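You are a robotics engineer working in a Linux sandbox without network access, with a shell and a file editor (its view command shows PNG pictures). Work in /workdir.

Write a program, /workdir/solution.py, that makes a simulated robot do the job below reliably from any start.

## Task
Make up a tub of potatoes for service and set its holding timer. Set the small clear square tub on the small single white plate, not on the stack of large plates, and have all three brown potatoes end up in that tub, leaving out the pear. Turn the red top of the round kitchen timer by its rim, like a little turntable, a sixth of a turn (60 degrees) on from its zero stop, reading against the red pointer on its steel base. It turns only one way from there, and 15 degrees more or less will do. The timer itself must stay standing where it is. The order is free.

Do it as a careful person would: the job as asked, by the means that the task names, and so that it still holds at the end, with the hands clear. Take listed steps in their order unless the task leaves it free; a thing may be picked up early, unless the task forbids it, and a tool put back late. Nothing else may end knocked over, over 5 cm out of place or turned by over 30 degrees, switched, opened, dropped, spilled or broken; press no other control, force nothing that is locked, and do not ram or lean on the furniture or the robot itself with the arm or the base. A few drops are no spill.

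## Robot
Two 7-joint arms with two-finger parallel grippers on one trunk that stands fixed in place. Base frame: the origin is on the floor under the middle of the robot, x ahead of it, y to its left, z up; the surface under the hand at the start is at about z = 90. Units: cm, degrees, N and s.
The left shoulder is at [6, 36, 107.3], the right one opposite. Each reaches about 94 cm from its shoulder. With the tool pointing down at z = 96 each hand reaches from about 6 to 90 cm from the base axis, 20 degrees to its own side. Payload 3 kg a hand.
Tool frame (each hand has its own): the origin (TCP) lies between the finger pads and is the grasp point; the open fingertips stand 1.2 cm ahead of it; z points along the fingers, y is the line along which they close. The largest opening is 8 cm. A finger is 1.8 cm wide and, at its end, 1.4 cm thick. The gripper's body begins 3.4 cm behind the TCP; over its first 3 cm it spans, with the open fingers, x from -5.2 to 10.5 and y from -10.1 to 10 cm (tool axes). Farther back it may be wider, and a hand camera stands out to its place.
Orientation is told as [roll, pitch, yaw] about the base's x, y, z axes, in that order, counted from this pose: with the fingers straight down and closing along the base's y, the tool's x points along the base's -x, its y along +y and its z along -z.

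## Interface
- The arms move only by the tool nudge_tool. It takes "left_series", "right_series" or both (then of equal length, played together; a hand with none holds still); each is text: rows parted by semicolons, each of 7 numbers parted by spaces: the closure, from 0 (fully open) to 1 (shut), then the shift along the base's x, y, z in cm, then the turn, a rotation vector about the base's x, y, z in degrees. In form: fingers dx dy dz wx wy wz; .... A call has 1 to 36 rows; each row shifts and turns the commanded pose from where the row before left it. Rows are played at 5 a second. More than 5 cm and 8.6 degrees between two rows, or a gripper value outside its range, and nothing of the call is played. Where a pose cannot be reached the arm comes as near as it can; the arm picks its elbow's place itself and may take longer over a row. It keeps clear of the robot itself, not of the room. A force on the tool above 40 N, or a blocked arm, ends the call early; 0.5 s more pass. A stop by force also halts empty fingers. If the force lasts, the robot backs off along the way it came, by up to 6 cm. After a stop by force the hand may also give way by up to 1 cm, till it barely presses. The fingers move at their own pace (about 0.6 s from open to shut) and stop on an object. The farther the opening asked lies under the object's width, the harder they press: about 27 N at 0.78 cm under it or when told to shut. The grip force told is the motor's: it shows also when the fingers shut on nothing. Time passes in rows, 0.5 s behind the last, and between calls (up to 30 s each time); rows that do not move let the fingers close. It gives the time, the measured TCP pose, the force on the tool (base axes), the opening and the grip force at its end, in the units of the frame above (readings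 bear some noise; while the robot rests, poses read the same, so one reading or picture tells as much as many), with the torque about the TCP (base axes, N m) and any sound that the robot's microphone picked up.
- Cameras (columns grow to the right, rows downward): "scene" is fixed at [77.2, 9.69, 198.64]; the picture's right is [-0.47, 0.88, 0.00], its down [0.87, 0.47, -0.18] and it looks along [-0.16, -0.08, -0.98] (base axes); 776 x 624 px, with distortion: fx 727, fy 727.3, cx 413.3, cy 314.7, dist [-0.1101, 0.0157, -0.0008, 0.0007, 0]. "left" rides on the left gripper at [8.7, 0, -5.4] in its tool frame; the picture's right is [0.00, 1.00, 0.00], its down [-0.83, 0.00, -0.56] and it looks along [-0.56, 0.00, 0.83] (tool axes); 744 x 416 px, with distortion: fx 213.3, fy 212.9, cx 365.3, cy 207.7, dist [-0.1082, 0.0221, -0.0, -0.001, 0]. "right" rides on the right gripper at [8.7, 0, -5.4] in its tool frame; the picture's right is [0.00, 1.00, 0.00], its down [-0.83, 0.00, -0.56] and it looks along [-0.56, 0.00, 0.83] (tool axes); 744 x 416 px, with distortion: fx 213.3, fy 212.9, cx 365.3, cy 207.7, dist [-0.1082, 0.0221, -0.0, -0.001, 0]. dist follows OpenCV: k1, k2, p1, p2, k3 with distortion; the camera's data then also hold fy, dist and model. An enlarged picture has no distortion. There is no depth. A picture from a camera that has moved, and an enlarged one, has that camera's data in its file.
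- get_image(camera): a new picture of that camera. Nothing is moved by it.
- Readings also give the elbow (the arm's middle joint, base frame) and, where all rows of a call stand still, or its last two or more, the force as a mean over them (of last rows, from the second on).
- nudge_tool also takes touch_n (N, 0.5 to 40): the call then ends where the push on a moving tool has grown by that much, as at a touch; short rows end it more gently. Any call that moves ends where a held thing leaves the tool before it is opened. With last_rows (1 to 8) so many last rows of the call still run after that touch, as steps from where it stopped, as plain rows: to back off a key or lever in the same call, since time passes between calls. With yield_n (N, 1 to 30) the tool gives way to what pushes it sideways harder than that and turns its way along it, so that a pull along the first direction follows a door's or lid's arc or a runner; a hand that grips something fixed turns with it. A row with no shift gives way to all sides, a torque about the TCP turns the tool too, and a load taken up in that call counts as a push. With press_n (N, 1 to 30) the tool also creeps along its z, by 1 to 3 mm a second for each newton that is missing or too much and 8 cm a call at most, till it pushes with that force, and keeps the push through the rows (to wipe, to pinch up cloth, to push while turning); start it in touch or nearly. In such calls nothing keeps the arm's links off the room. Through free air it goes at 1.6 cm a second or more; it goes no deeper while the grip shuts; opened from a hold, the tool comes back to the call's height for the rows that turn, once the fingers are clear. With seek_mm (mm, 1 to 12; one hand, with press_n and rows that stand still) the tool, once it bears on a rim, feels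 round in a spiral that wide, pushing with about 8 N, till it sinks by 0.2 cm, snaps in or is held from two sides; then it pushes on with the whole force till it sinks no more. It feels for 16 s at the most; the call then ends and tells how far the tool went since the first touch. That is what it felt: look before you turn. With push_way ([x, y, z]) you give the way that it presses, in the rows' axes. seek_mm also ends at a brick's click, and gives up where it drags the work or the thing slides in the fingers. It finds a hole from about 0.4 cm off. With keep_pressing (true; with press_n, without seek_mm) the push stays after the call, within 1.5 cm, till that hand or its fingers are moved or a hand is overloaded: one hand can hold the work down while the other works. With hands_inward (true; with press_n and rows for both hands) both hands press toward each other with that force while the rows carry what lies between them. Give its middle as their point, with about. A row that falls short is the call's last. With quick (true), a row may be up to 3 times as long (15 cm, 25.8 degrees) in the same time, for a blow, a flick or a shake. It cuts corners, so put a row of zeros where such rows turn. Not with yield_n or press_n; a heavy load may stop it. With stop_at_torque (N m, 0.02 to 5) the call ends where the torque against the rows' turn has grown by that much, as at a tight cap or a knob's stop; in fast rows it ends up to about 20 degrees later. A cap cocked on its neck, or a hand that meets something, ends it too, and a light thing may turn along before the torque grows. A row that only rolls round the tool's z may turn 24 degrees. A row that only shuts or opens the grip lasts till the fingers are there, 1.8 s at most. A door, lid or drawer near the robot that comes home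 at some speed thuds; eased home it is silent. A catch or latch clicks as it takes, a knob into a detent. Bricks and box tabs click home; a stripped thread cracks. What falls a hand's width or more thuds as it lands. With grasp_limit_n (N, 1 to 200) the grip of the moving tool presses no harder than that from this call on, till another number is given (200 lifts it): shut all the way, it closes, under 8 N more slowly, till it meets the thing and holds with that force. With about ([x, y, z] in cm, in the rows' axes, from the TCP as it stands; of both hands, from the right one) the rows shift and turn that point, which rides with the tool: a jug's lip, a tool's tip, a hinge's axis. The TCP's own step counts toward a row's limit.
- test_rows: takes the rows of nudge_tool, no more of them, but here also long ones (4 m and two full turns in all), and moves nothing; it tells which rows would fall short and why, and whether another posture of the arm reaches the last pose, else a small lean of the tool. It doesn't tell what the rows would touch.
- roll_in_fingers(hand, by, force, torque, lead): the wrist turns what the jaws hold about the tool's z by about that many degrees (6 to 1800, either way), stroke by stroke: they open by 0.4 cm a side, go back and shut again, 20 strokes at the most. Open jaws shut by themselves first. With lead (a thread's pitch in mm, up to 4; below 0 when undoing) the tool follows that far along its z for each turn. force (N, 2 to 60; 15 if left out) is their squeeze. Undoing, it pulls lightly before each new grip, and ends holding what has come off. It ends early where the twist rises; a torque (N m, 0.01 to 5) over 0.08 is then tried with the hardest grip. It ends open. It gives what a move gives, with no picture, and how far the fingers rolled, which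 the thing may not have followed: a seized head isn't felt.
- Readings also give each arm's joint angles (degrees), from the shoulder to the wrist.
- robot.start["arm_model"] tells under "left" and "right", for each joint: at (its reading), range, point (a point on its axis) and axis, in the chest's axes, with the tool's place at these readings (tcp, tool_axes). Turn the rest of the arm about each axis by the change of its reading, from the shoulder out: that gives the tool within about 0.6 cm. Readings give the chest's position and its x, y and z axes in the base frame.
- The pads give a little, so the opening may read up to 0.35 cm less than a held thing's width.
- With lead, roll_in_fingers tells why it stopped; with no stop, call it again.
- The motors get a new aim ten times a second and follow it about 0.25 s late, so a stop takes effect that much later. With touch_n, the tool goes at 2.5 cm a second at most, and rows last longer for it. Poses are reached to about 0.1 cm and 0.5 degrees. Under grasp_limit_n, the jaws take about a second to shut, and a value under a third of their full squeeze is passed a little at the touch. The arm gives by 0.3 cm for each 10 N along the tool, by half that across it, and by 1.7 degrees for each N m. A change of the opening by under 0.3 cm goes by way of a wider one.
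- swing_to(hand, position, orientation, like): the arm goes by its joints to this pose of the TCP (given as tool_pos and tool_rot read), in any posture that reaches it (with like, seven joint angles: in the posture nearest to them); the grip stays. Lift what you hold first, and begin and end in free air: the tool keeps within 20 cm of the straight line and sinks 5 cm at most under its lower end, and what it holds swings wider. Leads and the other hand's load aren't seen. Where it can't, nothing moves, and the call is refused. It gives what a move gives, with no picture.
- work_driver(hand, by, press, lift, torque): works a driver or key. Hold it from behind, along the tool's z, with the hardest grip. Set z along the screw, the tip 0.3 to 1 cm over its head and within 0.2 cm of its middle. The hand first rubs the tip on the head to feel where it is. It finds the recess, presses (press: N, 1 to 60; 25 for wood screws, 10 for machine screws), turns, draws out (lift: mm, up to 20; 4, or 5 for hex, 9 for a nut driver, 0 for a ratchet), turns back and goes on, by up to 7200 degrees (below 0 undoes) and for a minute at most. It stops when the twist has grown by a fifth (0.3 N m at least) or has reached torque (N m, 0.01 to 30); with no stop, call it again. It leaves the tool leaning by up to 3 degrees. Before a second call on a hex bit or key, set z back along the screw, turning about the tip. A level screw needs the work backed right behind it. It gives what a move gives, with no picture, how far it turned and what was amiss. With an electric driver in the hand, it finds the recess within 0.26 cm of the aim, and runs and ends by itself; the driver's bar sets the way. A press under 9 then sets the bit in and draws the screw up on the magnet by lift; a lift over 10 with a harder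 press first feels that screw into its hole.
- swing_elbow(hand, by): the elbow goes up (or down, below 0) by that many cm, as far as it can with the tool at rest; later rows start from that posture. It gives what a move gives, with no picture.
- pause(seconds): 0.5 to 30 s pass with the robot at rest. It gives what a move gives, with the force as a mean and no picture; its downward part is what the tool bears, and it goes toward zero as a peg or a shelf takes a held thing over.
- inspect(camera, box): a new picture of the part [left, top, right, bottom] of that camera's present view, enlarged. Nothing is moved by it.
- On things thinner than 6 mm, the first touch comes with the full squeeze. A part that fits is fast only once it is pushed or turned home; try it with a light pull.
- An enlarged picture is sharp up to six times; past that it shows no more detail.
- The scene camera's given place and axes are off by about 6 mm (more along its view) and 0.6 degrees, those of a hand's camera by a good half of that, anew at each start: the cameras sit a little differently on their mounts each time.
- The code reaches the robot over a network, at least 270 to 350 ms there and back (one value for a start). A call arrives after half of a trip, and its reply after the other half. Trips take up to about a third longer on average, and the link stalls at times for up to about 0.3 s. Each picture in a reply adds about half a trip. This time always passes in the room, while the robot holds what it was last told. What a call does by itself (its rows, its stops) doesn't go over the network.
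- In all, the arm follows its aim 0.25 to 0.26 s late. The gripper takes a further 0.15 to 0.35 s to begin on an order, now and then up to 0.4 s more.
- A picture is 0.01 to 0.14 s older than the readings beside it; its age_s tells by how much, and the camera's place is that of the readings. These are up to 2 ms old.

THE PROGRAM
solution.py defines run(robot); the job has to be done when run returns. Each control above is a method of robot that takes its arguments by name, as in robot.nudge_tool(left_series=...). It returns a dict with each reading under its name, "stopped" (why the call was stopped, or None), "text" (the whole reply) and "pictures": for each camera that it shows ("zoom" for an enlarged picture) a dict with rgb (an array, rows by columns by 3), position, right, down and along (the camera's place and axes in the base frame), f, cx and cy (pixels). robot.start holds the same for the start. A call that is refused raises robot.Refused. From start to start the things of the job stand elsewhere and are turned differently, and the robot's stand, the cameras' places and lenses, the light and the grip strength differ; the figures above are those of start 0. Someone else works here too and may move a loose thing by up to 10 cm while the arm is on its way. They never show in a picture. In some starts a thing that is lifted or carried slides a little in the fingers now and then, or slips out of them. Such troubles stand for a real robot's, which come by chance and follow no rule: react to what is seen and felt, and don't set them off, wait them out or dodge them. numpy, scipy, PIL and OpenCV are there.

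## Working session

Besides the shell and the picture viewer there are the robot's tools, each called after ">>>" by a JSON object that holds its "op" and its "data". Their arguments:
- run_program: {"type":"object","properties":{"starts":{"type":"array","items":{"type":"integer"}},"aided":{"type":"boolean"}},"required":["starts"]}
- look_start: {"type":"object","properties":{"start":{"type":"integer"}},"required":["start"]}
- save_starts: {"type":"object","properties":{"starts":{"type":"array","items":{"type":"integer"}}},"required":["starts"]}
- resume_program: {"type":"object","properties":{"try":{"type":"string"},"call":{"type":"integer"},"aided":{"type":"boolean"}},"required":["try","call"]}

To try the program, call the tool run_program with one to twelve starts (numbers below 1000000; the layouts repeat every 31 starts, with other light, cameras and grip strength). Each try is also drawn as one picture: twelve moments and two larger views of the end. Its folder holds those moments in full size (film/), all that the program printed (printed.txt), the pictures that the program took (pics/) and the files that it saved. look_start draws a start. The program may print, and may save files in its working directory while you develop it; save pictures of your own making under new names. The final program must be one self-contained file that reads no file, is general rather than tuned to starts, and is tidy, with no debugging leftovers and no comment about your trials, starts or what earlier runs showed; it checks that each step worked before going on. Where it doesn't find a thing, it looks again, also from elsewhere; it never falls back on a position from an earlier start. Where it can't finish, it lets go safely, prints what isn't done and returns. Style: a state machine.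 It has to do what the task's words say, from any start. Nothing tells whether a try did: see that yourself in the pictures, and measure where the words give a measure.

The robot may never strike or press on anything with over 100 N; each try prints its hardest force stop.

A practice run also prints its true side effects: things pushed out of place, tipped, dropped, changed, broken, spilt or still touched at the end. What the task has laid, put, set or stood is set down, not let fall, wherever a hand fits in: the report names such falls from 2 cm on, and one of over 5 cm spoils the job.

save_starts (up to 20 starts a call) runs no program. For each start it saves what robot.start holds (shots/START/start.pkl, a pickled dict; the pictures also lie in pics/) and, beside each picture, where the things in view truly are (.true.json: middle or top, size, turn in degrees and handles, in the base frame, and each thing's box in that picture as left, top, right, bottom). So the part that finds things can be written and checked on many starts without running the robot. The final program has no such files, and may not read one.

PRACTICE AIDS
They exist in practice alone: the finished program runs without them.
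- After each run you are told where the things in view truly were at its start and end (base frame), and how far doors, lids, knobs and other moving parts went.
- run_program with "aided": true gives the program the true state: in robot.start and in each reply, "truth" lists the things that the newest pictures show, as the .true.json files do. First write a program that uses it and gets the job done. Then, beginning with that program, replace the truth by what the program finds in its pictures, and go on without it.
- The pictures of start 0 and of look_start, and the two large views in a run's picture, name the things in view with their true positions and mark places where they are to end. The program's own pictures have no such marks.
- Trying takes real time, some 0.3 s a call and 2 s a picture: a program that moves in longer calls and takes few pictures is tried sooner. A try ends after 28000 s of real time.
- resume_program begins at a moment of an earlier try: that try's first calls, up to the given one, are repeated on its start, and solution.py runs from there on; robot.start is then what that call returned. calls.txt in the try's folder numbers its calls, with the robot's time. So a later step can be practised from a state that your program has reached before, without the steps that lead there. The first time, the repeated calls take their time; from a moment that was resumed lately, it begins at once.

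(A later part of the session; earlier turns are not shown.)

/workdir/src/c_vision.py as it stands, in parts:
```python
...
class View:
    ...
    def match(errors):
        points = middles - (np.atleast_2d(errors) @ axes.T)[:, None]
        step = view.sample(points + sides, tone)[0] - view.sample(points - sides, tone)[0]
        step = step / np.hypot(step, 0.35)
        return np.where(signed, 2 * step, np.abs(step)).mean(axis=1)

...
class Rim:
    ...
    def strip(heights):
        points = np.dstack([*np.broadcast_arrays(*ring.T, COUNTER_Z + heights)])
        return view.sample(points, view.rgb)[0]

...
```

```bash
cd /workdir && cat > dev/lg.sh <<'EOF'
# compact log of a run: dev/lg.sh run from to (call numbers)
python3 - "$@" <<'P'
import sys,re
d=sys.argv[1]; a=int(sys.argv[2]) if len(sys.argv)>2 else 0; b=int(sys.argv[3]) if len(sys.argv)>3 else 10**9
n=0; last=None
for l in open(f'/workdir/runs/{d}/printed.txt'):
    m=re.match(r'\s+\[(\d+)\]',l)
    if m: n=int(m.group(1))
    if not a<=n<=b or 'cpu' in l or 'STATE decide' in l: continue
    l=l.strip().replace(', ',',')
    if ' image ' in l:
        items=l.split()[3:]
        new=[i for i in items if not last or i not in last]; last=items
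        l=' '.join(l.split()[:3]+new)
    l=re.sub(r'stopped in row (\d+).*as much as was asked.*',r'TOUCH r\1',l)
    l=re.sub(r' T\[[^\]]*\]','',l) if '-T' not in sys.argv else l
    print(l[:250])
P
EOF
chmod +x dev/lg.sh; dev/lg.sh 007_start1 0 175
```

```text
STATE begin | loaded 0 |
STATE survey | loaded 0 |
[1] t3.0 r [56.97,-19.95,120.04] [0.0,0.1,0.0] F[-0.4,-0.3,0.0] w7.99
[2] t5.3 l [56.96,21.96,120.15] [0.1,0.0,0.0] F[-0.3,-0.3,-0.2] w8.02
[3] image right tub[61.1,0.5,95.0]y-92.0t0 plate[64.0,-21.0,91.0]y180.0t0 potato[73.2,15.5,92.6]y89.0t0 potato[55.7,29.8,92.6]y-119.0t0 potato[72.0,32.0,92.6]y180.0t0 dial[64.9,17.2,94.8]y0.0t timer[64.9,17.2,91.7]y-90.0t0
[4] image left
STATE grasp_tub | loaded 0 | plate(63.7,-21.2,-89,q0.69) tub(61.2,0.6,88,q0.81) timer(64.7,17.2,132,q0.97) potato(55.4,29.8,56,q0.99) potato(72.7,15.7,77,q0.95) potato(71.4,31.8,-172,q0.94) pear(59.7,41.7,57,q0.65)
[5] t11.7 r [50.08,-37.96,122.14] [0.1,0.0,0.0] F[-0.7,-0.2,0.7] w7.99
[6] t14.1 l [61.36,4.22,111.01] [-0.1,0.1,-2.2] F[0.0,0.3,0.8] w8.02
[7] image left
Setback: the tub is no longer where it was
STATE recover | loaded 0 | plate(63.7,-21.0,-0,q0.98) timer(64.7,17.2,132,q0.97) potato(55.4,29.8,56,q0.99) potato(72.7,15.7,77,q0.95) potato(71.4,31.8,-172,q0.94) pear(59.7,41.7,57,q0.65)
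[8] t16.6 r [50.09,-37.98,122.13] [0.0,0.0,0.0] F[0.2,-0.2,1.1] w7.99
STATE survey | loaded 0 |
[9] t19.0 l [56.98,22.11,120.14] [-0.2,-0.2,-0.1] F[0.5,-0.5,-0.6] w8.02
[10] t21.4 r [57.0,-19.83,119.95] [-0.1,0.0,0.0] F[0.2,0.2,-0.1] w7.99
[11] image right
[12] image left
STATE grasp_tub | loaded 0 | plate(63.7,-21.2,-89,q0.69) tub(61.2,0.6,88,q0.80) timer(64.6,17.2,162,q0.98) potato(55.5,29.9,56,q0.98) potato(72.7,15.7,77,q0.96) potato(71.5,31.9,-173,q0.94) pear(59.8,41.7,56,q0.63)
[13] t27.7 r [50.01,-37.98,122.05] [0.1,-0.1,-0.1] F[-0.6,0.3,0.2] w7.99
[14] t30.3 l [61.28,4.22,111.25] [0.3,0.1,-2.1] F[0.3,-0.2,0.2] w8.02
[15] image left
Setback: the tub is no longer where it was
STATE recover | loaded 0 | plate(63.7,-21.0,-89,q0.98) timer(64.6,17.2,162,q0.98) potato(55.5,29.9,56,q0.98) potato(72.7,15.7,77,q0.96) potato(71.5,31.9,-173,q0.94) pear(59.8,41.7,56,q0.63)
STATE survey | loaded 0 |
[16] t34.0 l [56.95,21.99,120.05] [0.0,-0.3,0.1] F[-0.3,-0.1,-0.1] w8.02
[17] t36.5 r [57.02,-19.9,119.96] [-0.1,0.0,0.0] F[0.8,0.4,0.4] w7.99
[18] image right
[19] image left
STATE grasp_tub | loaded 0 | plate(63.6,-21.2,2,q0.67) tub(61.2,0.6,88,q0.81) timer(64.5,17.2,162,q0.98) potato(55.4,29.9,57,q0.98) potato(72.7,15.7,77,q0.96) potato(71.4,31.9,-174,q0.92) pear(59.7,41.7,56,q0.62)
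[20] t42.9 r [50.14,-37.96,122.01] [0.1,-0.1,0.0] F[0.1,-0.8,0.3] w7.99
[21] t45.4 l [61.32,4.19,111.05] [0.3,-0.1,-2.3] F[-0.1,0.0,-0.4] w8.02
[22] image left
Setback: the tub is no longer where it was
STATE recover | loaded 0 | plate(63.7,-21.0,-89,q0.98) timer(64.5,17.2,162,q0.98) potato(55.4,29.9,57,q0.98) potato(72.7,15.7,77,q0.96) potato(71.4,31.9,-174,q0.92) pear(59.7,41.7,56,q0.62)
STATE survey | loaded 0 |
[23] t49.1 l [57.04,22.05,120.17] [-0.2,0.1,-0.3] F[-0.6,-0.2,-1.3] w8.02
[24] t51.5 r [56.98,-19.92,119.87] [-0.1,0.1,-0.1] F[-1.0,0.3,-0.2] w7.99
[25] image right
[26] image left
STATE grasp_tub | loaded 0 | plate(63.8,-21.2,-89,q0.70) tub(61.2,0.6,88,q0.80) timer(64.6,17.2,157,q0.98) potato(55.5,29.9,55,q0.98) potato(72.7,15.7,77,q0.96) potato(71.5,31.9,-174,q0.93) pear(59.8,41.7,57,q0.63)
[27] t57.9 r [49.99,-38.15,122.03] [0.1,-0.1,0.0] F[0.7,0.3,-0.6] w7.99
[28] t60.3 l [61.31,4.21,111.04] [-0.1,0.0,-2.3] F[0.0,-0.2,-0.4] w8.02
[29] image left
Setback: the tub is no longer where it was
STATE recover | loaded 0 | plate(63.7,-21.0,2,q0.98) timer(64.6,17.2,157,q0.98) potato(55.5,29.9,55,q0.98) potato(72.7,15.7,77,q0.96) potato(71.5,31.9,-174,q0.93) pear(59.8,41.7,57,q0.63)
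STATE survey | loaded 0 |
[30] t63.8 l [57.17,21.99,120.08] [-0.2,-0.2,-0.4] F[-0.7,0.0,-0.4] w8.02
[31] t66.2 r [57.0,-20.13,119.93] [-0.1,0.1,0.0] F[-0.4,-0.1,-0.3] w7.99
[32] image right
[33] image left
STATE grasp_tub | loaded 0 | plate(63.7,-21.2,2,q0.69) tub(61.3,0.7,88,q0.80) timer(64.6,17.2,133,q0.98) potato(55.5,29.9,55,q0.98) potato(72.7,15.7,77,q0.96) potato(71.5,31.9,-173,q0.94) pear(59.7,41.7,57,q0.62)
[34] t72.2 r [50.03,-37.93,121.95] [0.0,0.0,0.0] F[0.1,-0.5,0.3] w7.99
[35] t74.7 l [61.38,4.2,111.1] [-0.1,0.1,-2.3] F[-0.6,0.3,-0.4] w8.02
[36] image left
[37] t77.9 l [61.36,4.27,111.09] [-0.2,0.1,-2.3] F[0.3,0.5,-0.6] w5.48
[38] t79.7 l [61.06,7.57,102.98] [-5.2,0.2,-2.3] F[-0.2,-0.2,-0.2] w5.48
[39] t82.9 l [61.13,7.55,98.1] [-5.2,0.2,-2.4] F[0.4,0.1,0.3] w5.48 {'touch_n': 4.0}
[40] t84.7 l [61.12,7.55,98.1] [-4.9,0.2,-2.4] F[-0.2,-0.7,0.7] w0.3 {'grasp_limit_n': 200}
STATE place_tub | loaded 0 | plate(63.6,-20.9,1,q0.98) tub(60.9,0.4,88,q0.56) timer(64.6,17.2,133,q0.98) potato(55.5,29.9,55,q0.98) potato(72.7,15.7,77,q0.96) potato(71.5,31.9,-173,q0.94) pear(59.7,41.7,57,q0.62)
[41] t89.7 l [63.74,-13.65,101.21] [-5.0,-0.1,-0.2] F[0.0,-0.3,-3.7] w0.3
[42] image left tub[63.9,-20.8,98.2]y-90.0t1
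[43] t92.6 l [63.69,-13.55,99.35] [-5.0,0.0,-0.2] F[0.5,0.3,-2.5] w0.3 {'touch_n': 3.0} TOUCH r6
[44] t94.5 l [63.76,-13.67,99.38] [-5.1,0.0,-0.2] F[0.2,-0.2,-1.0] w5.01
[45] t96.3 l [63.69,-13.24,104.2] [-5.1,0.0,-0.2] F[-0.1,0.0,0.2] w5.01
[46] t97.7 l [63.62,-13.24,107.89] [-5.1,0.0,-0.2] F[-0.9,0.2,0.3] w5.01
[47] t99.3 l [63.62,-13.23,107.87] [-5.1,0.0,-0.2] F[0.2,-0.6,-0.6] w7.99
STATE check_tub | loaded 0 | plate(63.6,-20.9,1,q0.98) tub(60.9,0.4,88,q0.56) timer(64.6,17.2,133,q0.98) potato(55.5,29.9,55,q0.98) potato(72.7,15.7,77,q0.96) potato(71.5,31.9,-173,q0.94) pear(59.7,41.7,57,q0.62)
[48] image left tub[63.9,-20.9,96.2]y-90.0t1 plate[64.0,-21.0,91.0]y-180.0t0
STATE survey | loaded 0 |
[49] t104.4 l [57.08,21.9,119.87] [0.0,0.0,0.1] F[0.3,0.0,-0.5] w7.99
[50] t106.8 r [56.97,-20.0,119.95] [-0.1,0.0,0.0] F[0.3,-0.2,0.2] w7.99
[51] image right
[52] image left
STATE grasp_tub | loaded 0 | plate(63.8,-21.1,1,q0.61) tub(63.9,-20.8,88,q0.70) timer(64.6,17.2,157,q0.98) potato(55.4,29.9,56,q0.99) potato(72.7,15.7,77,q0.96) potato(71.4,31.9,-173,q0.93) pear(59.7,41.7,57,q0.63)
[53] t114.1 r [50.06,-37.98,122.15] [0.1,-0.1,0.0] F[-1.0,0.3,-0.4] w7.99
[54] t117.8 l [64.19,-13.79,108.07] [-4.9,0.0,-1.5] F[0.2,0.2,0.6] w7.99
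[55] image left
STATE survey | loaded 0 |
[56] t122.9 l [56.94,21.8,119.8] [-0.2,-0.1,0.2] F[0.8,0.4,0.1] w7.99
[57] t125.3 r [57.12,-19.95,119.89] [-0.1,0.0,0.0] F[0.3,-0.3,0.0] w7.99
[58] image right
[59] image left
STATE grasp_potato | loaded 0 | plate(63.7,-21.1,2,q0.56) tub(64.0,-20.8,88,q0.70) timer(64.6,17.2,172,q0.97) potato(55.4,29.9,56,q0.98) potato(72.7,15.7,77,q0.96) potato(71.5,31.9,-174,q0.94) pear(59.7,41.7,56,q0.62)
[60] t140.6 r [49.8,-37.92,122.06] [0.1,-0.1,0.0] F[0.5,0.1,-0.7] w7.99
[61] t143.8 l [55.52,29.85,102.29] [-0.1,0.0,56.5] F[-0.6,0.5,-0.8] w7.99
[62] image left
[63] t147.1 l [55.61,29.6,98.83] [-0.1,0.0,53.9] F[0.9,-0.7,-0.6] w7.99
[64] t150.6 l [55.58,29.65,93.26] [-0.1,0.1,54.0] F[0.0,-0.6,0.0] w7.99 {'touch_n': 4.0}
[65] t152.8 l [55.57,29.64,93.28] [0.0,0.0,53.9] F[-0.2,1.3,1.1] w6.27 {'grasp_limit_n': 200}
STATE relay_potato | loaded 0 | plate(63.7,-21.1,2,q0.56) tub(64.0,-20.8,88,q0.70) timer(64.6,17.2,156,q0.96) potato(55.6,29.7,54,q1.00) potato(72.7,15.7,77,q0.96) potato(71.5,31.9,-174,q0.94) pear(59.7,41.7,56,q0.62)
[66] t158.9 l [58.47,6.85,100.31] [0.0,0.1,15.1] F[0.2,-0.6,-1.7] w6.26
[67] t163.2 l [58.46,6.89,93.26] [0.0,0.0,15.2] F[0.7,-0.4,-1.7] w6.26 {'touch_n': 2.5} TOUCH r16
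[68] t164.8 l [58.46,6.89,93.27] [0.0,0.0,15.1] F[1.0,-0.5,-0.3] w7.96
[69] t166.7 l [58.46,6.94,99.29] [0.0,0.0,15.1] F[0.7,0.9,0.6] w7.96
STATE survey | loaded 0 |
[70] t168.4 l [58.35,6.94,107.94] [0.0,0.0,15.1] F[0.5,0.0,-0.2] w7.96
[71] t170.8 l [57.03,22.12,119.92] [-0.1,0.1,0.1] F[0.2,-0.2,0.5] w7.96
[72] t173.3 r [56.91,-19.97,120.07] [-0.1,0.1,0.0] F[0.3,0.9,0.2] w7.99
[73] image right potato[58.7,6.8,92.6]y-158.0t0
[74] image left
STATE grasp_potato | loaded 0 | plate(63.7,-21.1,-88,q0.61) tub(64.0,-20.8,88,q0.70) timer(64.6,17.2,165,q0.97) potato(58.3,6.9,-154,q0.98) potato(72.7,15.7,77,q0.96) potato(71.4,31.8,-173,q0.93) pear(59.7,41.7,57,q0.64)
[75] t186.9 l [49.92,38.01,121.94] [-0.1,0.1,0.1] F[0.7,0.0,-0.6] w7.96
[76] t190.7 r [58.1,6.99,102.39] [0.0,0.2,26.2] F[-0.6,-0.5,0.2] w7.99
[77] image right
[78] t193.4 r [58.47,6.89,98.82] [-0.3,-0.1,12.7] F[-0.4,-0.1,0.4] w7.99
[79] t196.9 r [58.38,6.88,93.33] [-0.3,-0.1,12.8] F[-0.2,1.2,0.6] w7.99 {'touch_n': 4.0}
[80] t199.1 r [58.38,6.87,93.35] [-0.3,-0.2,12.8] F[-0.2,1.0,-1.4] w6.28 {'grasp_limit_n': 200}
STATE load_potato | loaded 0 | plate(63.7,-21.1,-88,q0.61) tub(64.0,-20.8,88,q0.70) timer(65.0,16.7,53,q0.49) potato(58.6,6.8,-167,q0.98) potato(72.7,15.7,77,q0.96) potato(71.4,31.8,-173,q0.93) pear(59.7,41.7,57,q0.64)
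[81] t203.9 r [63.74,-20.78,106.87] [0.1,0.2,39.0] F[-0.5,-0.6,-1.5] w6.28
[82] image right potato[64.1,-20.7,106.2]y-132.0t1
[83] t206.1 r [62.94,-19.83,105.53] [0.0,0.2,39.0] F[-0.1,-0.7,-1.3] w6.28
[84] t210.6 r [62.23,-19.07,98.75] [0.1,0.2,39.0] F[-0.1,-0.5,-1.4] w6.28 {'touch_n': 2.5} TOUCH r18
[85] t212.2 r [62.22,-19.07,98.77] [0.1,0.2,39.0] F[-0.4,0.3,0.6] w6.94
[86] t214.1 r [62.25,-18.98,108.07] [0.1,0.2,39.0] F[0.3,-0.4,0.1] w6.94
[87] t215.7 r [62.23,-18.95,108.07] [0.1,0.2,39.0] F[-0.5,-0.5,-0.4] w7.98
STATE survey | loaded 1 |
[88] t218.0 r [56.92,-19.97,119.96] [0.1,-0.1,0.2] F[-0.2,-0.4,0.2] w7.98
[89] t220.4 l [56.92,21.88,119.74] [0.0,0.2,0.1] F[0.6,-1.0,-0.4] w7.96
[90] image right tub[63.4,-20.6,96.2]y-92.0t2 plate[64.0,-20.9,91.0]y-179.0t0 potato[62.6,-19.1,94.3]y-132.0t2
[91] image left
STATE grasp_potato | loaded 1 | plate(63.7,-21.0,-90,q0.64) tub(63.6,-20.7,88,q0.69) timer(64.6,17.2,159,q0.98) potato(72.7,15.8,78,q0.96) potato(71.5,31.9,-173,q0.93) pear(59.8,41.7,56,q0.63)
[92] t232.1 r [50.0,-37.86,122.19] [0.1,-0.1,0.3] F[-1.0,0.0,0.9] w7.98
[93] t235.4 l [71.36,31.93,102.26] [-0.2,0.0,7.1] F[-0.6,0.1,-0.5] w7.96
[94] image left
[95] t239.1 l [71.72,32.22,98.71] [-0.2,0.1,6.1] F[-0.4,-0.6,-0.1] w7.96
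[96] t242.6 l [71.69,32.21,93.18] [-0.2,0.1,6.1] F[-0.1,-0.2,-0.3] w7.96 {'touch_n': 4.0}
[97] t244.7 l [71.69,32.19,93.2] [-0.2,0.1,6.1] F[0.6,-0.1,0.1] w6.32 {'grasp_limit_n': 200}
STATE relay_potato | loaded 1 | plate(63.7,-21.0,-90,q0.64) tub(63.6,-20.7,88,q0.69) timer(64.8,17.4,105,q0.55) potato(71.8,32.1,-174,q0.95) potato(72.8,16.2,85,q0.93) pear(59.8,41.7,56,q0.63)
[98] t252.1 l [58.43,8.65,101.35] [0.0,0.0,0.1] F[0.2,0.0,-1.3] w6.22
[99] t256.8 l [58.39,8.47,93.16] [0.0,0.0,0.1] F[0.3,0.3,-1.4] w6.22 {'touch_n': 2.5} TOUCH r18
[100] t258.4 l [58.4,8.47,93.19] [0.0,0.0,0.1] F[-0.2,0.2,0.9] w8.02
[101] t260.3 l [58.34,8.56,99.21] [0.0,0.0,0.1] F[0.1,0.0,-0.6] w8.02
STATE survey | loaded 1 |
[102] t262.0 l [58.41,8.53,108.01] [0.0,-0.1,0.1] F[-0.4,-0.8,-0.4] w8.02
[103] t264.4 l [56.94,21.95,119.93] [-0.1,-0.1,0.1] F[-0.7,-0.9,0.0] w8.02
[104] t267.0 r [57.03,-19.89,120.16] [0.0,0.0,0.3] F[-0.3,-1.1,0.6] w7.98
[105] image right potato[58.6,8.5,92.6]y178.0t0
[106] image left
STATE grasp_potato | loaded 1 | plate(63.7,-21.0,2,q0.60) tub(63.6,-20.8,89,q0.69) timer(64.6,17.2,164,q0.98) potato(58.2,8.7,-180,q0.95) potato(72.6,15.7,78,q0.96) pear(59.7,41.7,56,q0.64)
[107] t280.5 l [49.96,37.98,122.05] [0.0,-0.1,0.1] F[0.2,-0.2,-0.2] w8.02
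[108] t284.4 r [58.26,8.77,102.48] [0.0,0.0,0.8] F[0.4,-0.5,0.4] w7.98
[109] image right
[110] t286.9 r [58.57,8.9,98.95] [-0.1,0.0,3.8] F[0.6,-0.4,0.4] w7.98
[111] t290.3 r [58.54,8.95,93.47] [0.0,0.0,3.8] F[-0.4,-0.2,0.3] w7.98 {'touch_n': 4.0}
[112] t292.7 r [58.55,8.93,93.49] [0.0,0.0,3.8] F[0.9,-0.7,0.4] w6.27 {'grasp_limit_n': 200}
STATE load_potato | loaded 1 | plate(63.7,-21.0,2,q0.60) tub(63.6,-20.8,89,q0.69) timer(64.6,17.2,164,q0.98) potato(58.5,8.7,-177,q0.94) potato(72.6,15.7,78,q0.96) pear(59.7,41.7,56,q0.64)
[113] t297.6 r [63.65,-20.67,107.16] [0.1,0.0,39.2] F[0.0,-0.1,-1.5] w6.27
[114] image right potato[63.6,-20.7,106.3]y-146.0t0
[115] t299.6 r [64.14,-21.19,105.56] [0.1,0.0,39.7] F[-0.4,-0.2,-1.2] w6.27
[116] t303.8 r [64.77,-22.04,99.55] [0.1,0.0,39.7] F[0.1,-1.1,-1.3] w6.26 {'touch_n': 2.5} TOUCH r17
[117] t305.4 r [64.79,-22.05,99.55] [0.1,0.0,39.7] F[-0.5,-0.9,0.1] w7.0
[118] t307.1 r [64.87,-22.12,107.98] [0.1,0.0,39.7] F[0.4,0.1,-0.1] w7.0
[119] t308.5 r [64.85,-22.07,108.03] [0.1,0.0,39.7] F[-0.4,-0.7,0.5] w7.96
STATE survey | loaded 2 |
[120] t310.7 r [57.15,-20.04,120.05] [-0.2,-0.1,-0.3] F[0.7,0.1,-0.3] w7.96
[121] t313.7 l [56.97,22.06,120.08] [0.0,0.0,0.1] F[-0.8,1.5,0.2] w8.02
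[122] image right tub[63.6,-20.7,96.2]y-92.0t3 potato[62.3,-18.9,94.4]y-132.0t1 potato[65.8,-23.6,94.5]y-129.0t88
[123] image left
STATE grasp_potato | loaded 2 | plate(63.8,-21.0,0,q0.62) tub(63.8,-20.8,88,q0.65) timer(64.6,17.2,130,q0.98) potato(72.7,15.7,77,q0.96) pear(59.7,41.7,55,q0.64)
[124] t326.0 r [49.97,-37.79,121.96] [-0.2,-0.2,-0.2] F[0.7,-0.1,-0.1] w7.96
[125] t330.2 l [74.67,17.48,102.18] [8.2,9.8,60.5] F[-0.5,0.2,-0.8] w8.02
[126] image left
[127] t337.5 l [74.74,17.4,106.2] [8.1,9.8,61.0] F[0.7,-0.2,-0.9] w8.02
[128] t343.3 l [75.2,16.36,102.27] [-15.0,-10.2,-82.8] F[-0.6,-0.2,-0.6] w8.02
[129] image left
[130] t349.8 l [75.27,16.26,106.32] [-14.9,-10.2,-82.7] F[-0.3,-0.7,-0.1] w8.02
[131] t355.6 l [74.44,18.17,102.24] [0.0,10.2,59.7] F[-0.8,0.5,-0.7] w8.02
[132] image left
[133] t362.9 l [74.36,18.2,106.23] [0.0,10.1,59.7] F[0.5,-0.1,-1.7] w8.02
[134] t368.7 l [75.26,16.3,102.37] [-15.1,-10.1,-83.2] F[-0.6,-0.6,0.0] w8.02
[135] image left
[136] t375.4 l [75.27,16.32,106.32] [-15.0,-10.1,-83.2] F[-0.6,0.4,0.4] w8.02
[137] t381.3 l [74.3,18.04,102.2] [0.2,9.9,59.7] F[0.5,-0.5,-0.2] w8.02
[138] image left
Setback: the potato does not lie still
STATE recover | loaded 2 | plate(63.8,-21.0,0,q0.62) tub(63.8,-20.8,88,q0.65) timer(64.9,17.2,134,q0.98) potato(73.1,15.7,80,q0.95) pear(59.7,41.7,55,q0.64)
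[139] t388.5 l [74.33,18.03,107.92] [0.3,9.8,59.8] F[-0.3,1.0,-0.5] w8.02
STATE survey | loaded 2 |
[140] t391.5 l [57.22,21.83,119.93] [-0.2,-0.2,0.2] F[-0.1,0.3,-0.4] w8.02
[141] t394.0 r [56.98,-19.93,119.87] [0.0,-0.1,-0.3] F[-0.2,-0.4,1.5] w7.96
[142] image right
[143] image left
STATE grasp_potato | loaded 2 | plate(63.7,-21.0,2,q0.62) tub(63.7,-20.7,88,q0.64) timer(64.7,17.2,129,q0.97) potato(72.7,15.7,76,q0.96) pear(59.7,41.7,58,q0.64)
[144] t405.8 r [50.02,-37.92,122.14] [0.1,-0.2,-0.2] F[0.1,0.2,-0.9] w7.96
[145] t409.2 l [73.86,17.8,102.21] [0.2,10.0,60.4] F[0.7,0.3,0.4] w8.02
[146] image left
[147] t416.4 l [73.86,17.75,106.21] [0.3,10.0,60.4] F[0.2,-0.5,-0.2] w8.02
[148] t422.3 l [75.36,16.39,102.22] [-15.0,-10.0,-83.5] F[-0.1,-0.2,0.3] w8.02
[149] image left
[150] t429.2 l [75.39,16.32,106.22] [-14.9,-10.0,-83.5] F[-0.3,0.1,0.1] w8.02
[151] t435.0 l [74.45,17.93,102.24] [0.0,10.1,59.4] F[0.4,0.0,-0.2] w8.02
[152] image left
[153] t442.6 l [74.6,18.04,106.29] [0.0,10.1,59.4] F[0.6,0.5,-0.9] w8.02
[154] t448.4 l [75.38,16.39,102.27] [-15.2,-10.2,-83.3] F[-0.6,0.4,0.9] w8.02
[155] image left
[156] t455.8 l [75.35,16.34,106.24] [-15.2,-10.2,-83.3] F[-0.4,-0.6,0.0] w8.02
[157] t461.6 l [74.51,18.19,102.3] [0.3,9.8,60.5] F[-0.2,1.2,0.0] w8.02
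[158] image left
Setback: the potato does not lie still
STATE recover | loaded 2 | plate(63.7,-21.0,2,q0.62) tub(63.7,-20.7,88,q0.64) timer(64.9,17.2,136,q0.97) potato(73.1,15.7,81,q0.95) pear(59.7,41.7,58,q0.64)
[159] t469.4 l [74.41,18.22,107.95] [0.3,9.8,60.5] F[-0.2,0.7,0.6] w8.02
STATE survey | loaded 2 |
[160] t472.2 l [57.4,21.98,119.79] [-0.1,-0.1,-0.1] F[-0.2,-0.1,-0.4] w8.02
[161] t474.7 r [57.11,-19.99,120.05] [0.0,-0.1,-0.3] F[-0.1,-1.2,0.0] w7.96
[162] image right
[163] image left
STATE grasp_potato | loaded 2 | plate(63.6,-21.1,3,q0.60) tub(63.8,-20.7,88,q0.66) timer(64.5,17.2,172,q0.97) potato(72.7,15.7,77,q0.97) pear(59.7,41.7,58,q0.61)
[164] t486.8 r [50.18,-37.95,122.04] [0.1,-0.2,-0.2] F[0.9,0.0,-0.5] w7.96
[165] t490.3 l [75.15,17.48,102.07] [8.1,10.0,60.5] F[-0.5,-0.4,0.0] w8.02
[166] image left
[167] t497.6 l [75.04,17.45,106.12] [8.1,10.0,60.5] F[-0.5,-0.1,0.3] w8.02
[168] t503.4 l [74.41,14.84,102.19] [-8.1,-0.2,-82.2] F[-0.8,-0.7,1.0] w8.02
[169] image left
[170] t510.9 l [74.38,14.88,106.05] [-8.1,-0.2,-82.2] F[-0.2,0.0,0.4] w8.02
[171] t516.7 l [75.28,17.59,102.11] [7.9,9.7,62.8] F[0.0,1.1,-0.4] w8.02
[172] image left
[173] t524.3 l [75.27,17.61,106.08] [7.9,9.7,62.8] F[-1.3,0.2,0.3] w8.02
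[174] t530.1 l [74.32,14.81,102.2] [-8.0,0.0,-82.6] F[0.4,0.1,0.9] w8.02
[175] image left
```

```bash
cd /workdir && dev/lg.sh 007_start22 20 130 | cut -c1-200; dev/lg.sh 007_start22 325 350 | cut -c1-200
```

```text
[20] image right tub[73.9,-31.1,96.2]y180.0t0 plate[74.0,-31.1,91.0]y179.0t0 potato[80.6,5.3,92.6]y-176.0t0 potato[68.0,20.0,92.6]y180.0t0 potato[82.0,22.0,92.6]y180.0t0 dial[70.4,10.2,94.8]y0.0t
STATE survey | loaded 0 |
[21] t42.6 r [56.9,-19.93,120.0] [0.1,-0.1,-0.2] F[0.1,0.5,-0.2] w7.98
[22] t44.8 l [56.88,21.99,119.95] [0.1,0.0,0.0] F[-0.6,-0.1,0.9] w7.99
[23] image right timer[70.4,10.2,91.7]y103.0t0
[24] image left
STATE grasp_tub | loaded 0 | plate(74.1,-31.2,0,q0.90) tub(74.4,-32.7,2,q0.63) timer(70.5,10.1,142,q0.95) potato(68.0,20.0,173,q0.96) potato(81.4,22.0,-173,q0.94) potato(79.9,5.4,-162,q0.53) pear(69.5
[25] t52.8 l [49.85,38.04,121.92] [-0.1,-0.1,-0.1] F[-0.2,0.1,-1.0] w7.99
[26] t55.6 r [74.47,-36.02,112.05] [0.4,-0.2,1.5] F[0.3,0.0,1.3] w7.98
[27] image right
STATE survey | loaded 0 |
[28] t59.8 r [56.95,-20.03,120.12] [0.2,-0.3,-0.1] F[-0.1,-0.3,0.4] w7.98
[29] t62.0 l [56.95,21.98,120.01] [0.1,0.0,0.0] F[-0.6,-0.4,0.3] w7.99
[30] image right timer[70.4,10.2,91.7]y103.0t0
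[31] image left
STATE grasp_tub | loaded 0 | plate(74.2,-31.1,1,q0.91) tub(74.4,-32.7,2,q0.65) timer(70.4,10.1,152,q0.93) potato(68.0,20.0,173,q0.96) potato(81.5,22.0,-174,q0.93) potato(80.0,5.4,-170,q0.54) pear(69.5
[32] t70.2 l [49.92,38.07,121.96] [-0.1,-0.1,-0.1] F[0.3,0.9,0.1] w7.99
[33] t73.1 r [74.42,-35.96,112.01] [0.1,-0.2,1.3] F[-0.3,0.1,-0.1] w7.98
[34] image right
STATE survey | loaded 0 |
[35] t77.3 r [56.96,-19.96,120.0] [0.1,-0.2,0.0] F[-0.6,-1.0,0.1] w7.98
[36] t79.5 l [56.97,21.97,120.03] [0.1,0.0,0.0] F[0.3,0.2,0.1] w7.99
[37] image right timer[70.4,10.2,91.7]y103.0t0
[38] image left
STATE grasp_tub | loaded 0 | plate(74.2,-31.1,-89,q0.92) tub(74.4,-32.7,1,q0.64) timer(70.4,10.1,151,q0.92) potato(68.0,20.0,173,q0.97) potato(81.5,22.0,-173,q0.92) potato(80.1,5.3,-174,q0.55) pear(69
[39] t87.3 l [49.89,38.07,121.98] [-0.1,0.0,-0.1] F[0.3,-0.8,1.0] w7.99
[40] t90.2 r [74.44,-35.9,112.05] [0.3,0.2,1.2] F[0.2,-0.2,0.3] w7.98
[41] image right
STATE survey | loaded 0 |
[42] t94.3 r [56.93,-19.96,120.09] [-0.1,0.0,-0.2] F[0.9,0.3,0.0] w7.98
[43] t96.6 l [56.95,22.0,119.97] [0.1,0.0,0.0] F[-0.3,-0.3,-0.6] w7.99
[44] image right timer[70.4,10.2,91.7]y103.0t0
[45] image left
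STATE grasp_tub | loaded 0 | plate(74.2,-31.1,1,q0.90) tub(74.4,-32.7,1,q0.64) timer(70.5,10.1,142,q0.94) potato(68.0,20.0,173,q0.97) potato(81.5,22.0,-174,q0.93) potato(80.0,5.4,-166,q0.53) pear(69.5
[46] t104.5 l [49.98,38.11,121.99] [-0.1,-0.1,-0.1] F[0.6,-0.8,0.6] w7.99
[47] t107.3 r [74.34,-35.98,112.01] [0.2,0.1,0.5] F[-0.2,-0.3,0.1] w7.98
[48] image right
STATE survey | loaded 0 |
[49] t110.6 l [56.91,22.0,119.88] [0.1,0.0,0.0] F[-0.2,-0.2,0.6] w7.99
[50] t113.5 r [56.85,-19.98,120.04] [0.1,-0.2,-0.2] F[0.3,0.4,-0.2] w7.98
[51] image right timer[70.4,10.2,91.7]y103.0t0
[52] image left
STATE grasp_tub | loaded 0 | plate(74.2,-31.1,-89,q0.91) tub(74.3,-32.7,1,q0.64) timer(70.5,10.1,137,q0.93) potato(68.0,20.0,173,q0.97) potato(81.5,22.0,-174,q0.92) potato(79.9,5.4,-161,q0.53) pear(69
[53] t121.4 l [49.95,38.02,121.98] [-0.1,-0.1,-0.1] F[-0.2,0.2,0.6] w7.99
[54] t124.2 r [74.39,-36.06,112.1] [0.4,-0.2,1.0] F[-0.4,-0.1,0.1] w7.98
[55] image right
STATE survey | loaded 0 |
[56] t127.9 l [56.9,21.97,120.01] [0.1,0.0,0.0] F[-0.9,0.5,-0.3] w7.99
[57] t130.7 r [56.93,-20.02,120.07] [0.0,-0.2,-0.2] F[0.3,0.3,0.0] w7.98
[58] image right timer[70.4,10.2,91.7]y103.0t0
[59] image left
STATE grasp_potato | loaded 0 | plate(74.1,-31.2,1,q0.89) tub(74.4,-32.7,1,q0.63) timer(70.5,10.1,134,q0.94) potato(68.0,20.0,172,q0.97) potato(81.5,22.0,-174,q0.91) potato(80.0,5.4,-165,q0.54) pear(6
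[60] t143.1 r [49.94,-38.01,122.06] [0.2,-0.2,-0.2] F[-0.5,-0.2,0.7] w7.98
[61] t146.9 l [78.41,4.97,102.17] [0.1,-10.1,14.5] F[0.0,-0.4,0.1] w7.99
[62] image left
[63] t150.4 l [78.43,4.97,106.18] [0.1,-10.0,14.5] F[-0.6,-0.5,0.2] w7.99
[64] t153.9 l [78.18,5.18,106.22] [0.1,-1.7,-68.5] F[0.0,-0.6,-0.2] w7.99
TEXT ['left hand out of reach,approached as far as the arm can: row 13 (row 13: the arm is stretched; short by 0.2 cm and 3.0 degrees)']
Setback: the left arm did not get through: it fell short
STATE recover | loaded 0 | plate(74.1,-31.2,1,q0.89) tub(74.4,-32.7,1,q0.63) timer(70.4,10.0,110,q0.96) potato(80.1,5.0,174,q0.98) potato(68.0,20.0,172,q0.97) potato(81.5,22.0,-174,q0.91) pear(69.5,31
[65] t155.3 l [75.89,6.16,107.99] [0.1,-1.6,-68.4] F[-0.1,-0.5,-0.5] w7.99
[66] t156.5 l [75.89,6.17,107.99] [0.0,-1.6,-68.4] F[-1.1,-0.3,0.0] w7.99
STATE survey | loaded 0 |
[67] t159.6 l [57.0,21.95,120.02] [0.1,-0.1,0.0] F[0.3,0.2,-1.3] w7.99
[68] t162.0 r [56.99,-19.95,120.03] [0.0,-0.1,-0.2] F[0.1,0.9,-0.1] w7.98
[69] image right
[70] image left
STATE grasp_potato | loaded 0 | plate(74.2,-31.1,0,q0.90) tub(74.4,-32.7,1,q0.64) timer(70.4,10.1,151,q0.93) potato(68.0,20.0,172,q0.96) potato(81.5,22.0,-173,q0.93) potato(80.0,5.4,-166,q0.54) pear(6
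[71] t174.1 r [49.94,-37.99,122.06] [0.2,-0.2,-0.2] F[0.3,0.6,-0.6] w7.98
[72] t177.9 l [78.46,4.93,102.29] [-0.2,-9.9,13.6] F[-0.1,0.4,-0.6] w7.99
[73] image left
[74] t181.2 l [78.41,4.94,106.35] [-0.2,-9.9,13.7] F[0.1,0.1,-0.1] w7.99
[75] t184.4 l [78.41,5.17,106.23] [0.0,-2.3,-64.9] F[0.8,-0.1,0.5] w7.99
TEXT ['left hand out of reach,approached as far as the arm can: row 12 (row 12: the arm is stretched; short by 0.2 cm and 4.0 degrees)']
Setback: the left arm did not get through: it fell short
STATE recover | loaded 0 | plate(74.2,-31.1,0,q0.90) tub(74.4,-32.7,1,q0.64) timer(70.4,10.0,127,q0.96) potato(80.1,5.1,174,q0.98) potato(68.0,20.0,172,q0.96) potato(81.5,22.0,-173,q0.93) pear(69.5,31
[76] t186.1 l [76.09,6.11,107.97] [0.0,-2.3,-64.8] F[-0.3,0.5,0.5] w7.99
STATE survey | loaded 0 |
[77] t189.1 l [56.84,22.09,119.95] [-0.1,0.2,0.1] F[0.2,0.3,0.2] w7.99
[78] t191.6 r [56.9,-19.94,119.98] [0.0,-0.1,-0.2] F[1.4,-0.2,-0.3] w7.98
[79] image right
[80] image left
STATE grasp_potato | loaded 0 | plate(74.2,-31.1,-90,q0.92) tub(74.3,-32.7,0,q0.63) timer(70.5,10.1,142,q0.92) potato(68.0,20.0,173,q0.97) potato(81.5,22.0,-174,q0.92) potato(80.0,5.4,-164,q0.53) pear
[81] t203.5 r [49.98,-37.93,122.0] [0.1,-0.2,-0.2] F[-0.2,0.1,-0.6] w7.98
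[82] t207.4 l [78.47,4.94,102.22] [0.0,-9.8,16.3] F[0.4,-0.8,0.8] w7.99
[83] image left
[84] t210.7 l [78.38,5.0,106.21] [0.0,-9.7,16.3] F[0.9,0.4,0.0] w7.99
[85] t214.2 l [78.22,5.17,106.21] [0.2,-2.0,-64.4] F[-0.3,-0.1,0.6] w7.99
TEXT ['left hand out of reach,approached as far as the arm can: row 13 (row 13: the arm is stretched; short by 0.1 cm and 7.0 degrees)']
Setback: the left arm did not get through: it fell short
STATE recover | loaded 0 | plate(74.2,-31.1,-90,q0.92) tub(74.3,-32.7,0,q0.63) timer(70.4,10.0,97,q0.97) potato(80.1,5.0,174,q0.98) potato(68.0,20.0,173,q0.97) potato(81.5,22.0,-174,q0.92) pear(69.5,3
[86] t215.7 l [75.95,6.08,108.02] [0.3,-2.1,-64.2] F[-0.6,-0.6,-0.5] w7.99
STATE survey | loaded 0 |
[87] t218.7 l [56.99,21.98,119.94] [-0.1,0.2,0.4] F[-0.4,0.3,-0.3] w7.99
[88] t221.1 r [56.9,-19.97,120.05] [0.0,-0.1,-0.2] F[0.1,0.6,-0.5] w7.98
[89] image right
[90] image left
STATE grasp_potato | loaded 0 | plate(74.2,-31.1,1,q0.92) tub(74.4,-32.7,2,q0.63) timer(70.5,10.1,145,q0.93) potato(68.0,20.0,173,q0.97) potato(81.5,22.0,-174,q0.92) potato(79.9,5.4,-163,q0.53) pear(6
[91] t231.9 r [49.88,-37.9,121.94] [0.1,-0.2,-0.2] F[0.1,-0.3,0.5] w7.98
[92] t235.8 l [78.56,4.92,102.2] [-0.3,-10.0,16.9] F[0.8,0.0,-0.6] w7.99
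[93] image left
[94] t239.0 l [78.58,4.84,106.21] [-0.4,-10.0,16.9] F[0.3,0.7,0.1] w7.99
[95] t242.4 l [78.37,5.13,106.15] [0.0,-2.4,-63.6] F[-0.5,-0.6,-0.2] w7.99
TEXT ['left hand out of reach,approached as far as the arm can: row 13 (row 13: the arm is stretched; short by 0.2 cm and 7.0 degrees)']
Setback: the left arm did not get through: it fell short
STATE recover | loaded 0 | plate(74.2,-31.1,1,q0.92) tub(74.4,-32.7,2,q0.63) timer(70.4,10.0,110,q0.96) potato(80.1,5.0,174,q0.99) potato(68.0,20.0,173,q0.97) potato(81.5,22.0,-174,q0.92) pear(69.5,31
[96] t243.8 l [76.0,6.1,107.98] [0.0,-2.4,-63.5] F[0.3,0.6,-0.3] w7.99
STATE survey | loaded 0 |
[97] t246.9 l [57.02,22.06,119.97] [0.2,0.0,0.2] F[0.4,-0.3,-0.5] w7.99
[98] t249.3 r [56.95,-19.95,120.1] [0.0,-0.1,-0.2] F[-0.3,-0.6,0.8] w7.98
[99] image right
[100] image left
STATE grasp_potato | loaded 0 | plate(74.2,-31.2,-89,q0.91) tub(74.3,-32.7,1,q0.63) timer(70.4,10.1,148,q0.93) potato(68.0,20.0,174,q0.97) potato(81.5,22.0,-173,q0.92) potato(79.9,5.4,-163,q0.53) pear
[101] t261.9 r [50.04,-37.92,122.07] [0.1,-0.2,-0.2] F[0.8,0.5,-0.7] w7.98
[102] t265.7 l [78.47,4.92,102.27] [0.1,-10.1,17.1] F[-0.1,0.7,0.2] w7.99
[103] image left
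[104] t269.1 l [78.38,4.9,106.27] [0.1,-10.1,17.0] F[1.1,0.9,-0.2] w7.99
[105] t272.6 l [78.21,5.14,106.2] [0.1,-1.7,-67.0] F[-0.3,0.1,-0.7] w7.99
TEXT ['left hand out of reach,approached as far as the arm can: row 13 (row 13: the arm is stretched; short by 0.2 cm and 4.0 degrees)']
Setback: the left arm did not get through: it fell short
STATE recover | loaded 0 | plate(74.2,-31.2,-89,q0.91) tub(74.3,-32.7,1,q0.63) timer(70.4,10.0,113,q0.96) potato(80.1,5.0,174,q0.98) potato(68.0,20.0,174,q0.97) potato(81.5,22.0,-173,q0.92) pear(69.5,
[106] t274.0 l [75.94,6.09,107.97] [0.1,-1.8,-66.7] F[-1.1,-1.2,-1.5] w7.99
STATE survey | loaded 0 |
[107] t277.0 l [57.06,21.99,120.01] [0.2,0.0,0.3] F[-0.2,-0.1,-0.2] w7.99
[108] t279.4 r [56.97,-19.85,120.11] [0.0,-0.1,-0.2] F[-0.4,0.1,0.1] w7.98
[109] image right
[110] image left
STATE grasp_potato | loaded 0 | plate(74.2,-31.1,1,q0.91) tub(74.3,-32.6,0,q0.64) timer(70.5,10.1,140,q0.91) potato(68.0,20.0,173,q0.97) potato(81.5,22.0,-174,q0.93) potato(79.9,5.0,166,q0.56) pear(69
[111] t292.5 r [49.85,-37.99,122.12] [0.1,-0.2,-0.2] F[-0.3,0.2,0.2] w7.98
[112] t296.1 l [80.55,21.97,102.44] [0.3,-0.1,6.4] F[0.4,-1.1,-0.5] w7.99
[113] image left
[114] t299.1 l [80.87,21.79,98.88] [0.1,-9.8,6.0] F[-0.4,0.0,0.0] w7.99
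[115] t302.6 l [81.88,22.01,93.39] [0.1,-9.8,6.0] F[0.0,0.3,0.0] w7.99 {'touch_n': 4.0}
[116] t304.7 l [81.87,22.0,93.4] [0.0,-9.8,6.0] F[0.3,-0.6,0.0] w6.3 {'grasp_limit_n': 200}
STATE relay_potato | loaded 0 | plate(74.2,-31.1,1,q0.91) tub(74.3,-32.6,0,q0.64) timer(70.5,10.1,140,q0.91) potato(81.8,22.0,-175,q0.94) potato(79.9,5.0,166,q0.56) pear(69.5,31.7,-154,q0.68)
[117] t310.9 l [73.61,-5.02,100.39] [0.2,-9.9,0.2] F[-0.4,0.0,-1.2] w6.19
[118] t314.9 l [73.63,-5.0,93.62] [0.2,-9.8,0.2] F[0.0,-0.3,-1.4] w6.18 {'touch_n': 2.5} TOUCH r16
[119] t316.6 l [73.61,-5.0,93.66] [0.2,-9.9,0.2] F[-0.2,-0.1,0.7] w7.97
[120] t318.2 l [72.61,-5.03,99.61] [0.0,-10.0,0.3] F[-0.7,-0.7,0.6] w7.97
STATE survey | loaded 0 |
[121] t319.8 l [72.5,-5.0,108.09] [0.1,-10.0,0.2] F[-0.3,-0.2,-0.4] w7.97
[122] t323.2 l [56.91,21.94,120.03] [-0.4,-0.3,0.0] F[-0.6,-0.2,-0.6] w7.97
[123] t325.7 r [56.88,-19.9,120.06] [0.0,-0.1,-0.2] F[-0.5,-0.2,-0.8] w7.98
[124] image right potato[73.6,-4.8,92.6]y172.0t0
[125] image left
STATE grasp_potato | loaded 0 | plate(74.2,-31.2,1,q0.91) tub(74.3,-32.6,0,q0.63) timer(70.5,10.1,140,q0.93) potato(68.0,20.0,173,q0.97) potato(73.5,-4.7,-180,q0.91) potato(80.1,5.4,-174,q0.55) pear(6
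[126] t337.0 l [50.02,37.97,122.07] [-0.4,-0.3,-0.1] F[0.2,0.0,0.3] w7.97
[127] t340.4 r [73.51,-4.68,102.37] [0.0,-0.1,-0.2] F[0.4,0.3,-0.8] w7.98
[128] image right
[129] t342.9 r [72.54,-4.58,98.96] [0.0,-0.2,-2.2] F[0.4,-0.1,0.0] w7.98
[130] t346.4 r [72.55,-4.57,93.48] [0.1,-0.2,-2.2] F[0.3,-0.5,0.8] w7.98 {'touch_n': 4.0}
[325] image right tub[74.0,-31.4,96.2]y178.0t1 plate[74.0,-31.1,91.0]y179.0t0 potato[74.9,-32.8,106.2]y-45.0t1 potato[68.0,20.0,92.6]y180.0t0 potato[75.1,-33.0,94.2]y132.0t1 dial[70.4,10.2,94.8]y0.0t
Setback: the tub is no longer where it was
STATE recover | loaded 0 | plate(74.2,-31.1,-89,q0.91) timer(70.3,10.0,168,q0.98) potato(69.9,-0.7,-144,q0.92) potato(67.8,19.9,168,q0.96) pear(69.5,31.7,-153,q0.68)
[326] t905.5 r [74.79,-32.7,99.42] [0.1,0.4,-48.4] F[-0.9,0.4,-0.5] w6.44 {'touch_n': 2.5} TOUCH r17
[327] t907.1 r [74.79,-32.69,99.43] [0.1,0.4,-48.5] F[0.6,1.3,0.8] w8.04
[328] t908.8 r [74.77,-32.62,107.98] [0.1,0.4,-48.5] F[0.0,0.1,-0.3] w8.04
STATE survey | loaded 0 |
[329] t911.6 r [56.91,-19.86,119.87] [-0.4,0.1,-0.1] F[-0.2,0.2,-0.4] w8.04
[330] t913.8 l [56.99,22.03,120.02] [-0.1,-0.1,0.0] F[-0.7,0.6,-0.2] w7.97
[331] image right potato[75.2,-30.8,99.0]y-44.0t17 potato[75.2,-32.7,94.2]y132.0t9 timer[70.4,10.2,91.7]y103.0t0
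[332] image left
[333] t922.0 r [63.99,-33.97,116.95] [-0.3,0.1,-0.2] F[0.3,-0.2,-0.1] w8.04
[334] t924.2 l [66.06,8.1,116.92] [-0.1,-0.1,-0.1] F[0.0,0.6,0.1] w7.97
[335] image right
[336] image left
[337] t930.6 l [52.0,38.0,117.06] [-0.3,-0.2,-0.2] F[-0.2,0.7,0.1] w7.97
[338] t933.9 r [63.87,-1.93,116.96] [-0.4,0.1,-0.2] F[-0.6,0.9,0.2] w8.04
[339] image right
[340] image left
STATE grasp_potato | loaded 0 | plate(74.2,-31.1,1,q0.93) tub(75.1,-32.8,87,q0.60) timer(70.3,10.1,159,q0.98) potato(67.8,19.9,168,q0.95) pear(69.5,31.7,-154,q0.68)
[341] t942.6 r [49.94,-37.98,121.96] [-0.1,-0.1,-0.1] F[-0.3,-0.9,-0.2] w8.04
[342] t946.0 l [66.36,18.97,102.3] [7.8,0.0,-20.2] F[-0.3,-0.3,-0.6] w7.97
[343] image left
[344] t950.0 l [66.57,19.41,98.85] [7.8,0.1,-15.2] F[-0.9,-0.2,-0.1] w7.97
[345] t953.2 l [66.96,20.2,93.32] [7.8,0.0,-15.2] F[0.6,0.3,-0.7] w7.97 {'touch_n': 4.0}
[346] t955.4 l [66.93,20.2,93.35] [7.9,0.0,-15.2] F[-0.2,-0.2,0.4] w5.98 {'grasp_limit_n': 200}
STATE relay_potato | loaded 0 | plate(74.2,-31.1,1,q0.93) tub(75.1,-32.8,87,q0.60) timer(70.3,10.1,159,q0.98) potato(67.9,20.0,173,q0.97) pear(69.5,31.7,-154,q0.68)
[347] t960.4 l [70.87,4.14,101.27] [7.8,0.0,-26.5] F[-0.5,0.0,-0.9] w5.96
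TEXT ['left hand out of reach,approached as far as the arm can: row 16 (row 16: joint 1 at its end (1 is at the shoulder); short by 2.0 cm and 1.0 degrees)']
Setback: the left arm did not get through: it fell short
STATE recover | loaded 0 | plate(74.2,-31.1,1,q0.93) tub(75.1,-32.8,87,q0.60) timer(70.3,10.1,159,q0.98) potato(67.9,20.0,173,q0.97) pear(69.5,31.7,-154,q0.68)
[348] t963.6 l [70.87,4.21,96.63] [7.8,0.0,-26.5] F[0.1,0.8,-1.5] w5.96 {'touch_n': 2.5} TOUCH r12
[349] t965.2 l [70.87,4.22,96.64] [7.7,0.0,-26.5] F[-0.3,-0.6,0.4] w7.98
[350] t966.8 l [70.93,4.32,102.22] [7.7,0.0,-26.6] F[1.2,0.4,-0.3] w7.98
TEXT ['left hand out of reach,approached as far as the arm can: row 3 (row 3: joint 1 at its end (1 is at the shoulder); short by 1.5 cm and 0.0 degrees)']
Setback: the left arm did not get through: it fell short
STATE recover | loaded 0 | plate(74.2,-31.1,1,q0.93) tub(75.1,-32.8,87,q0.60) timer(70.3,10.1,159,q0.98) potato(67.9,20.0,173,q0.97) pear(69.5,31.7,-154,q0.68)
```

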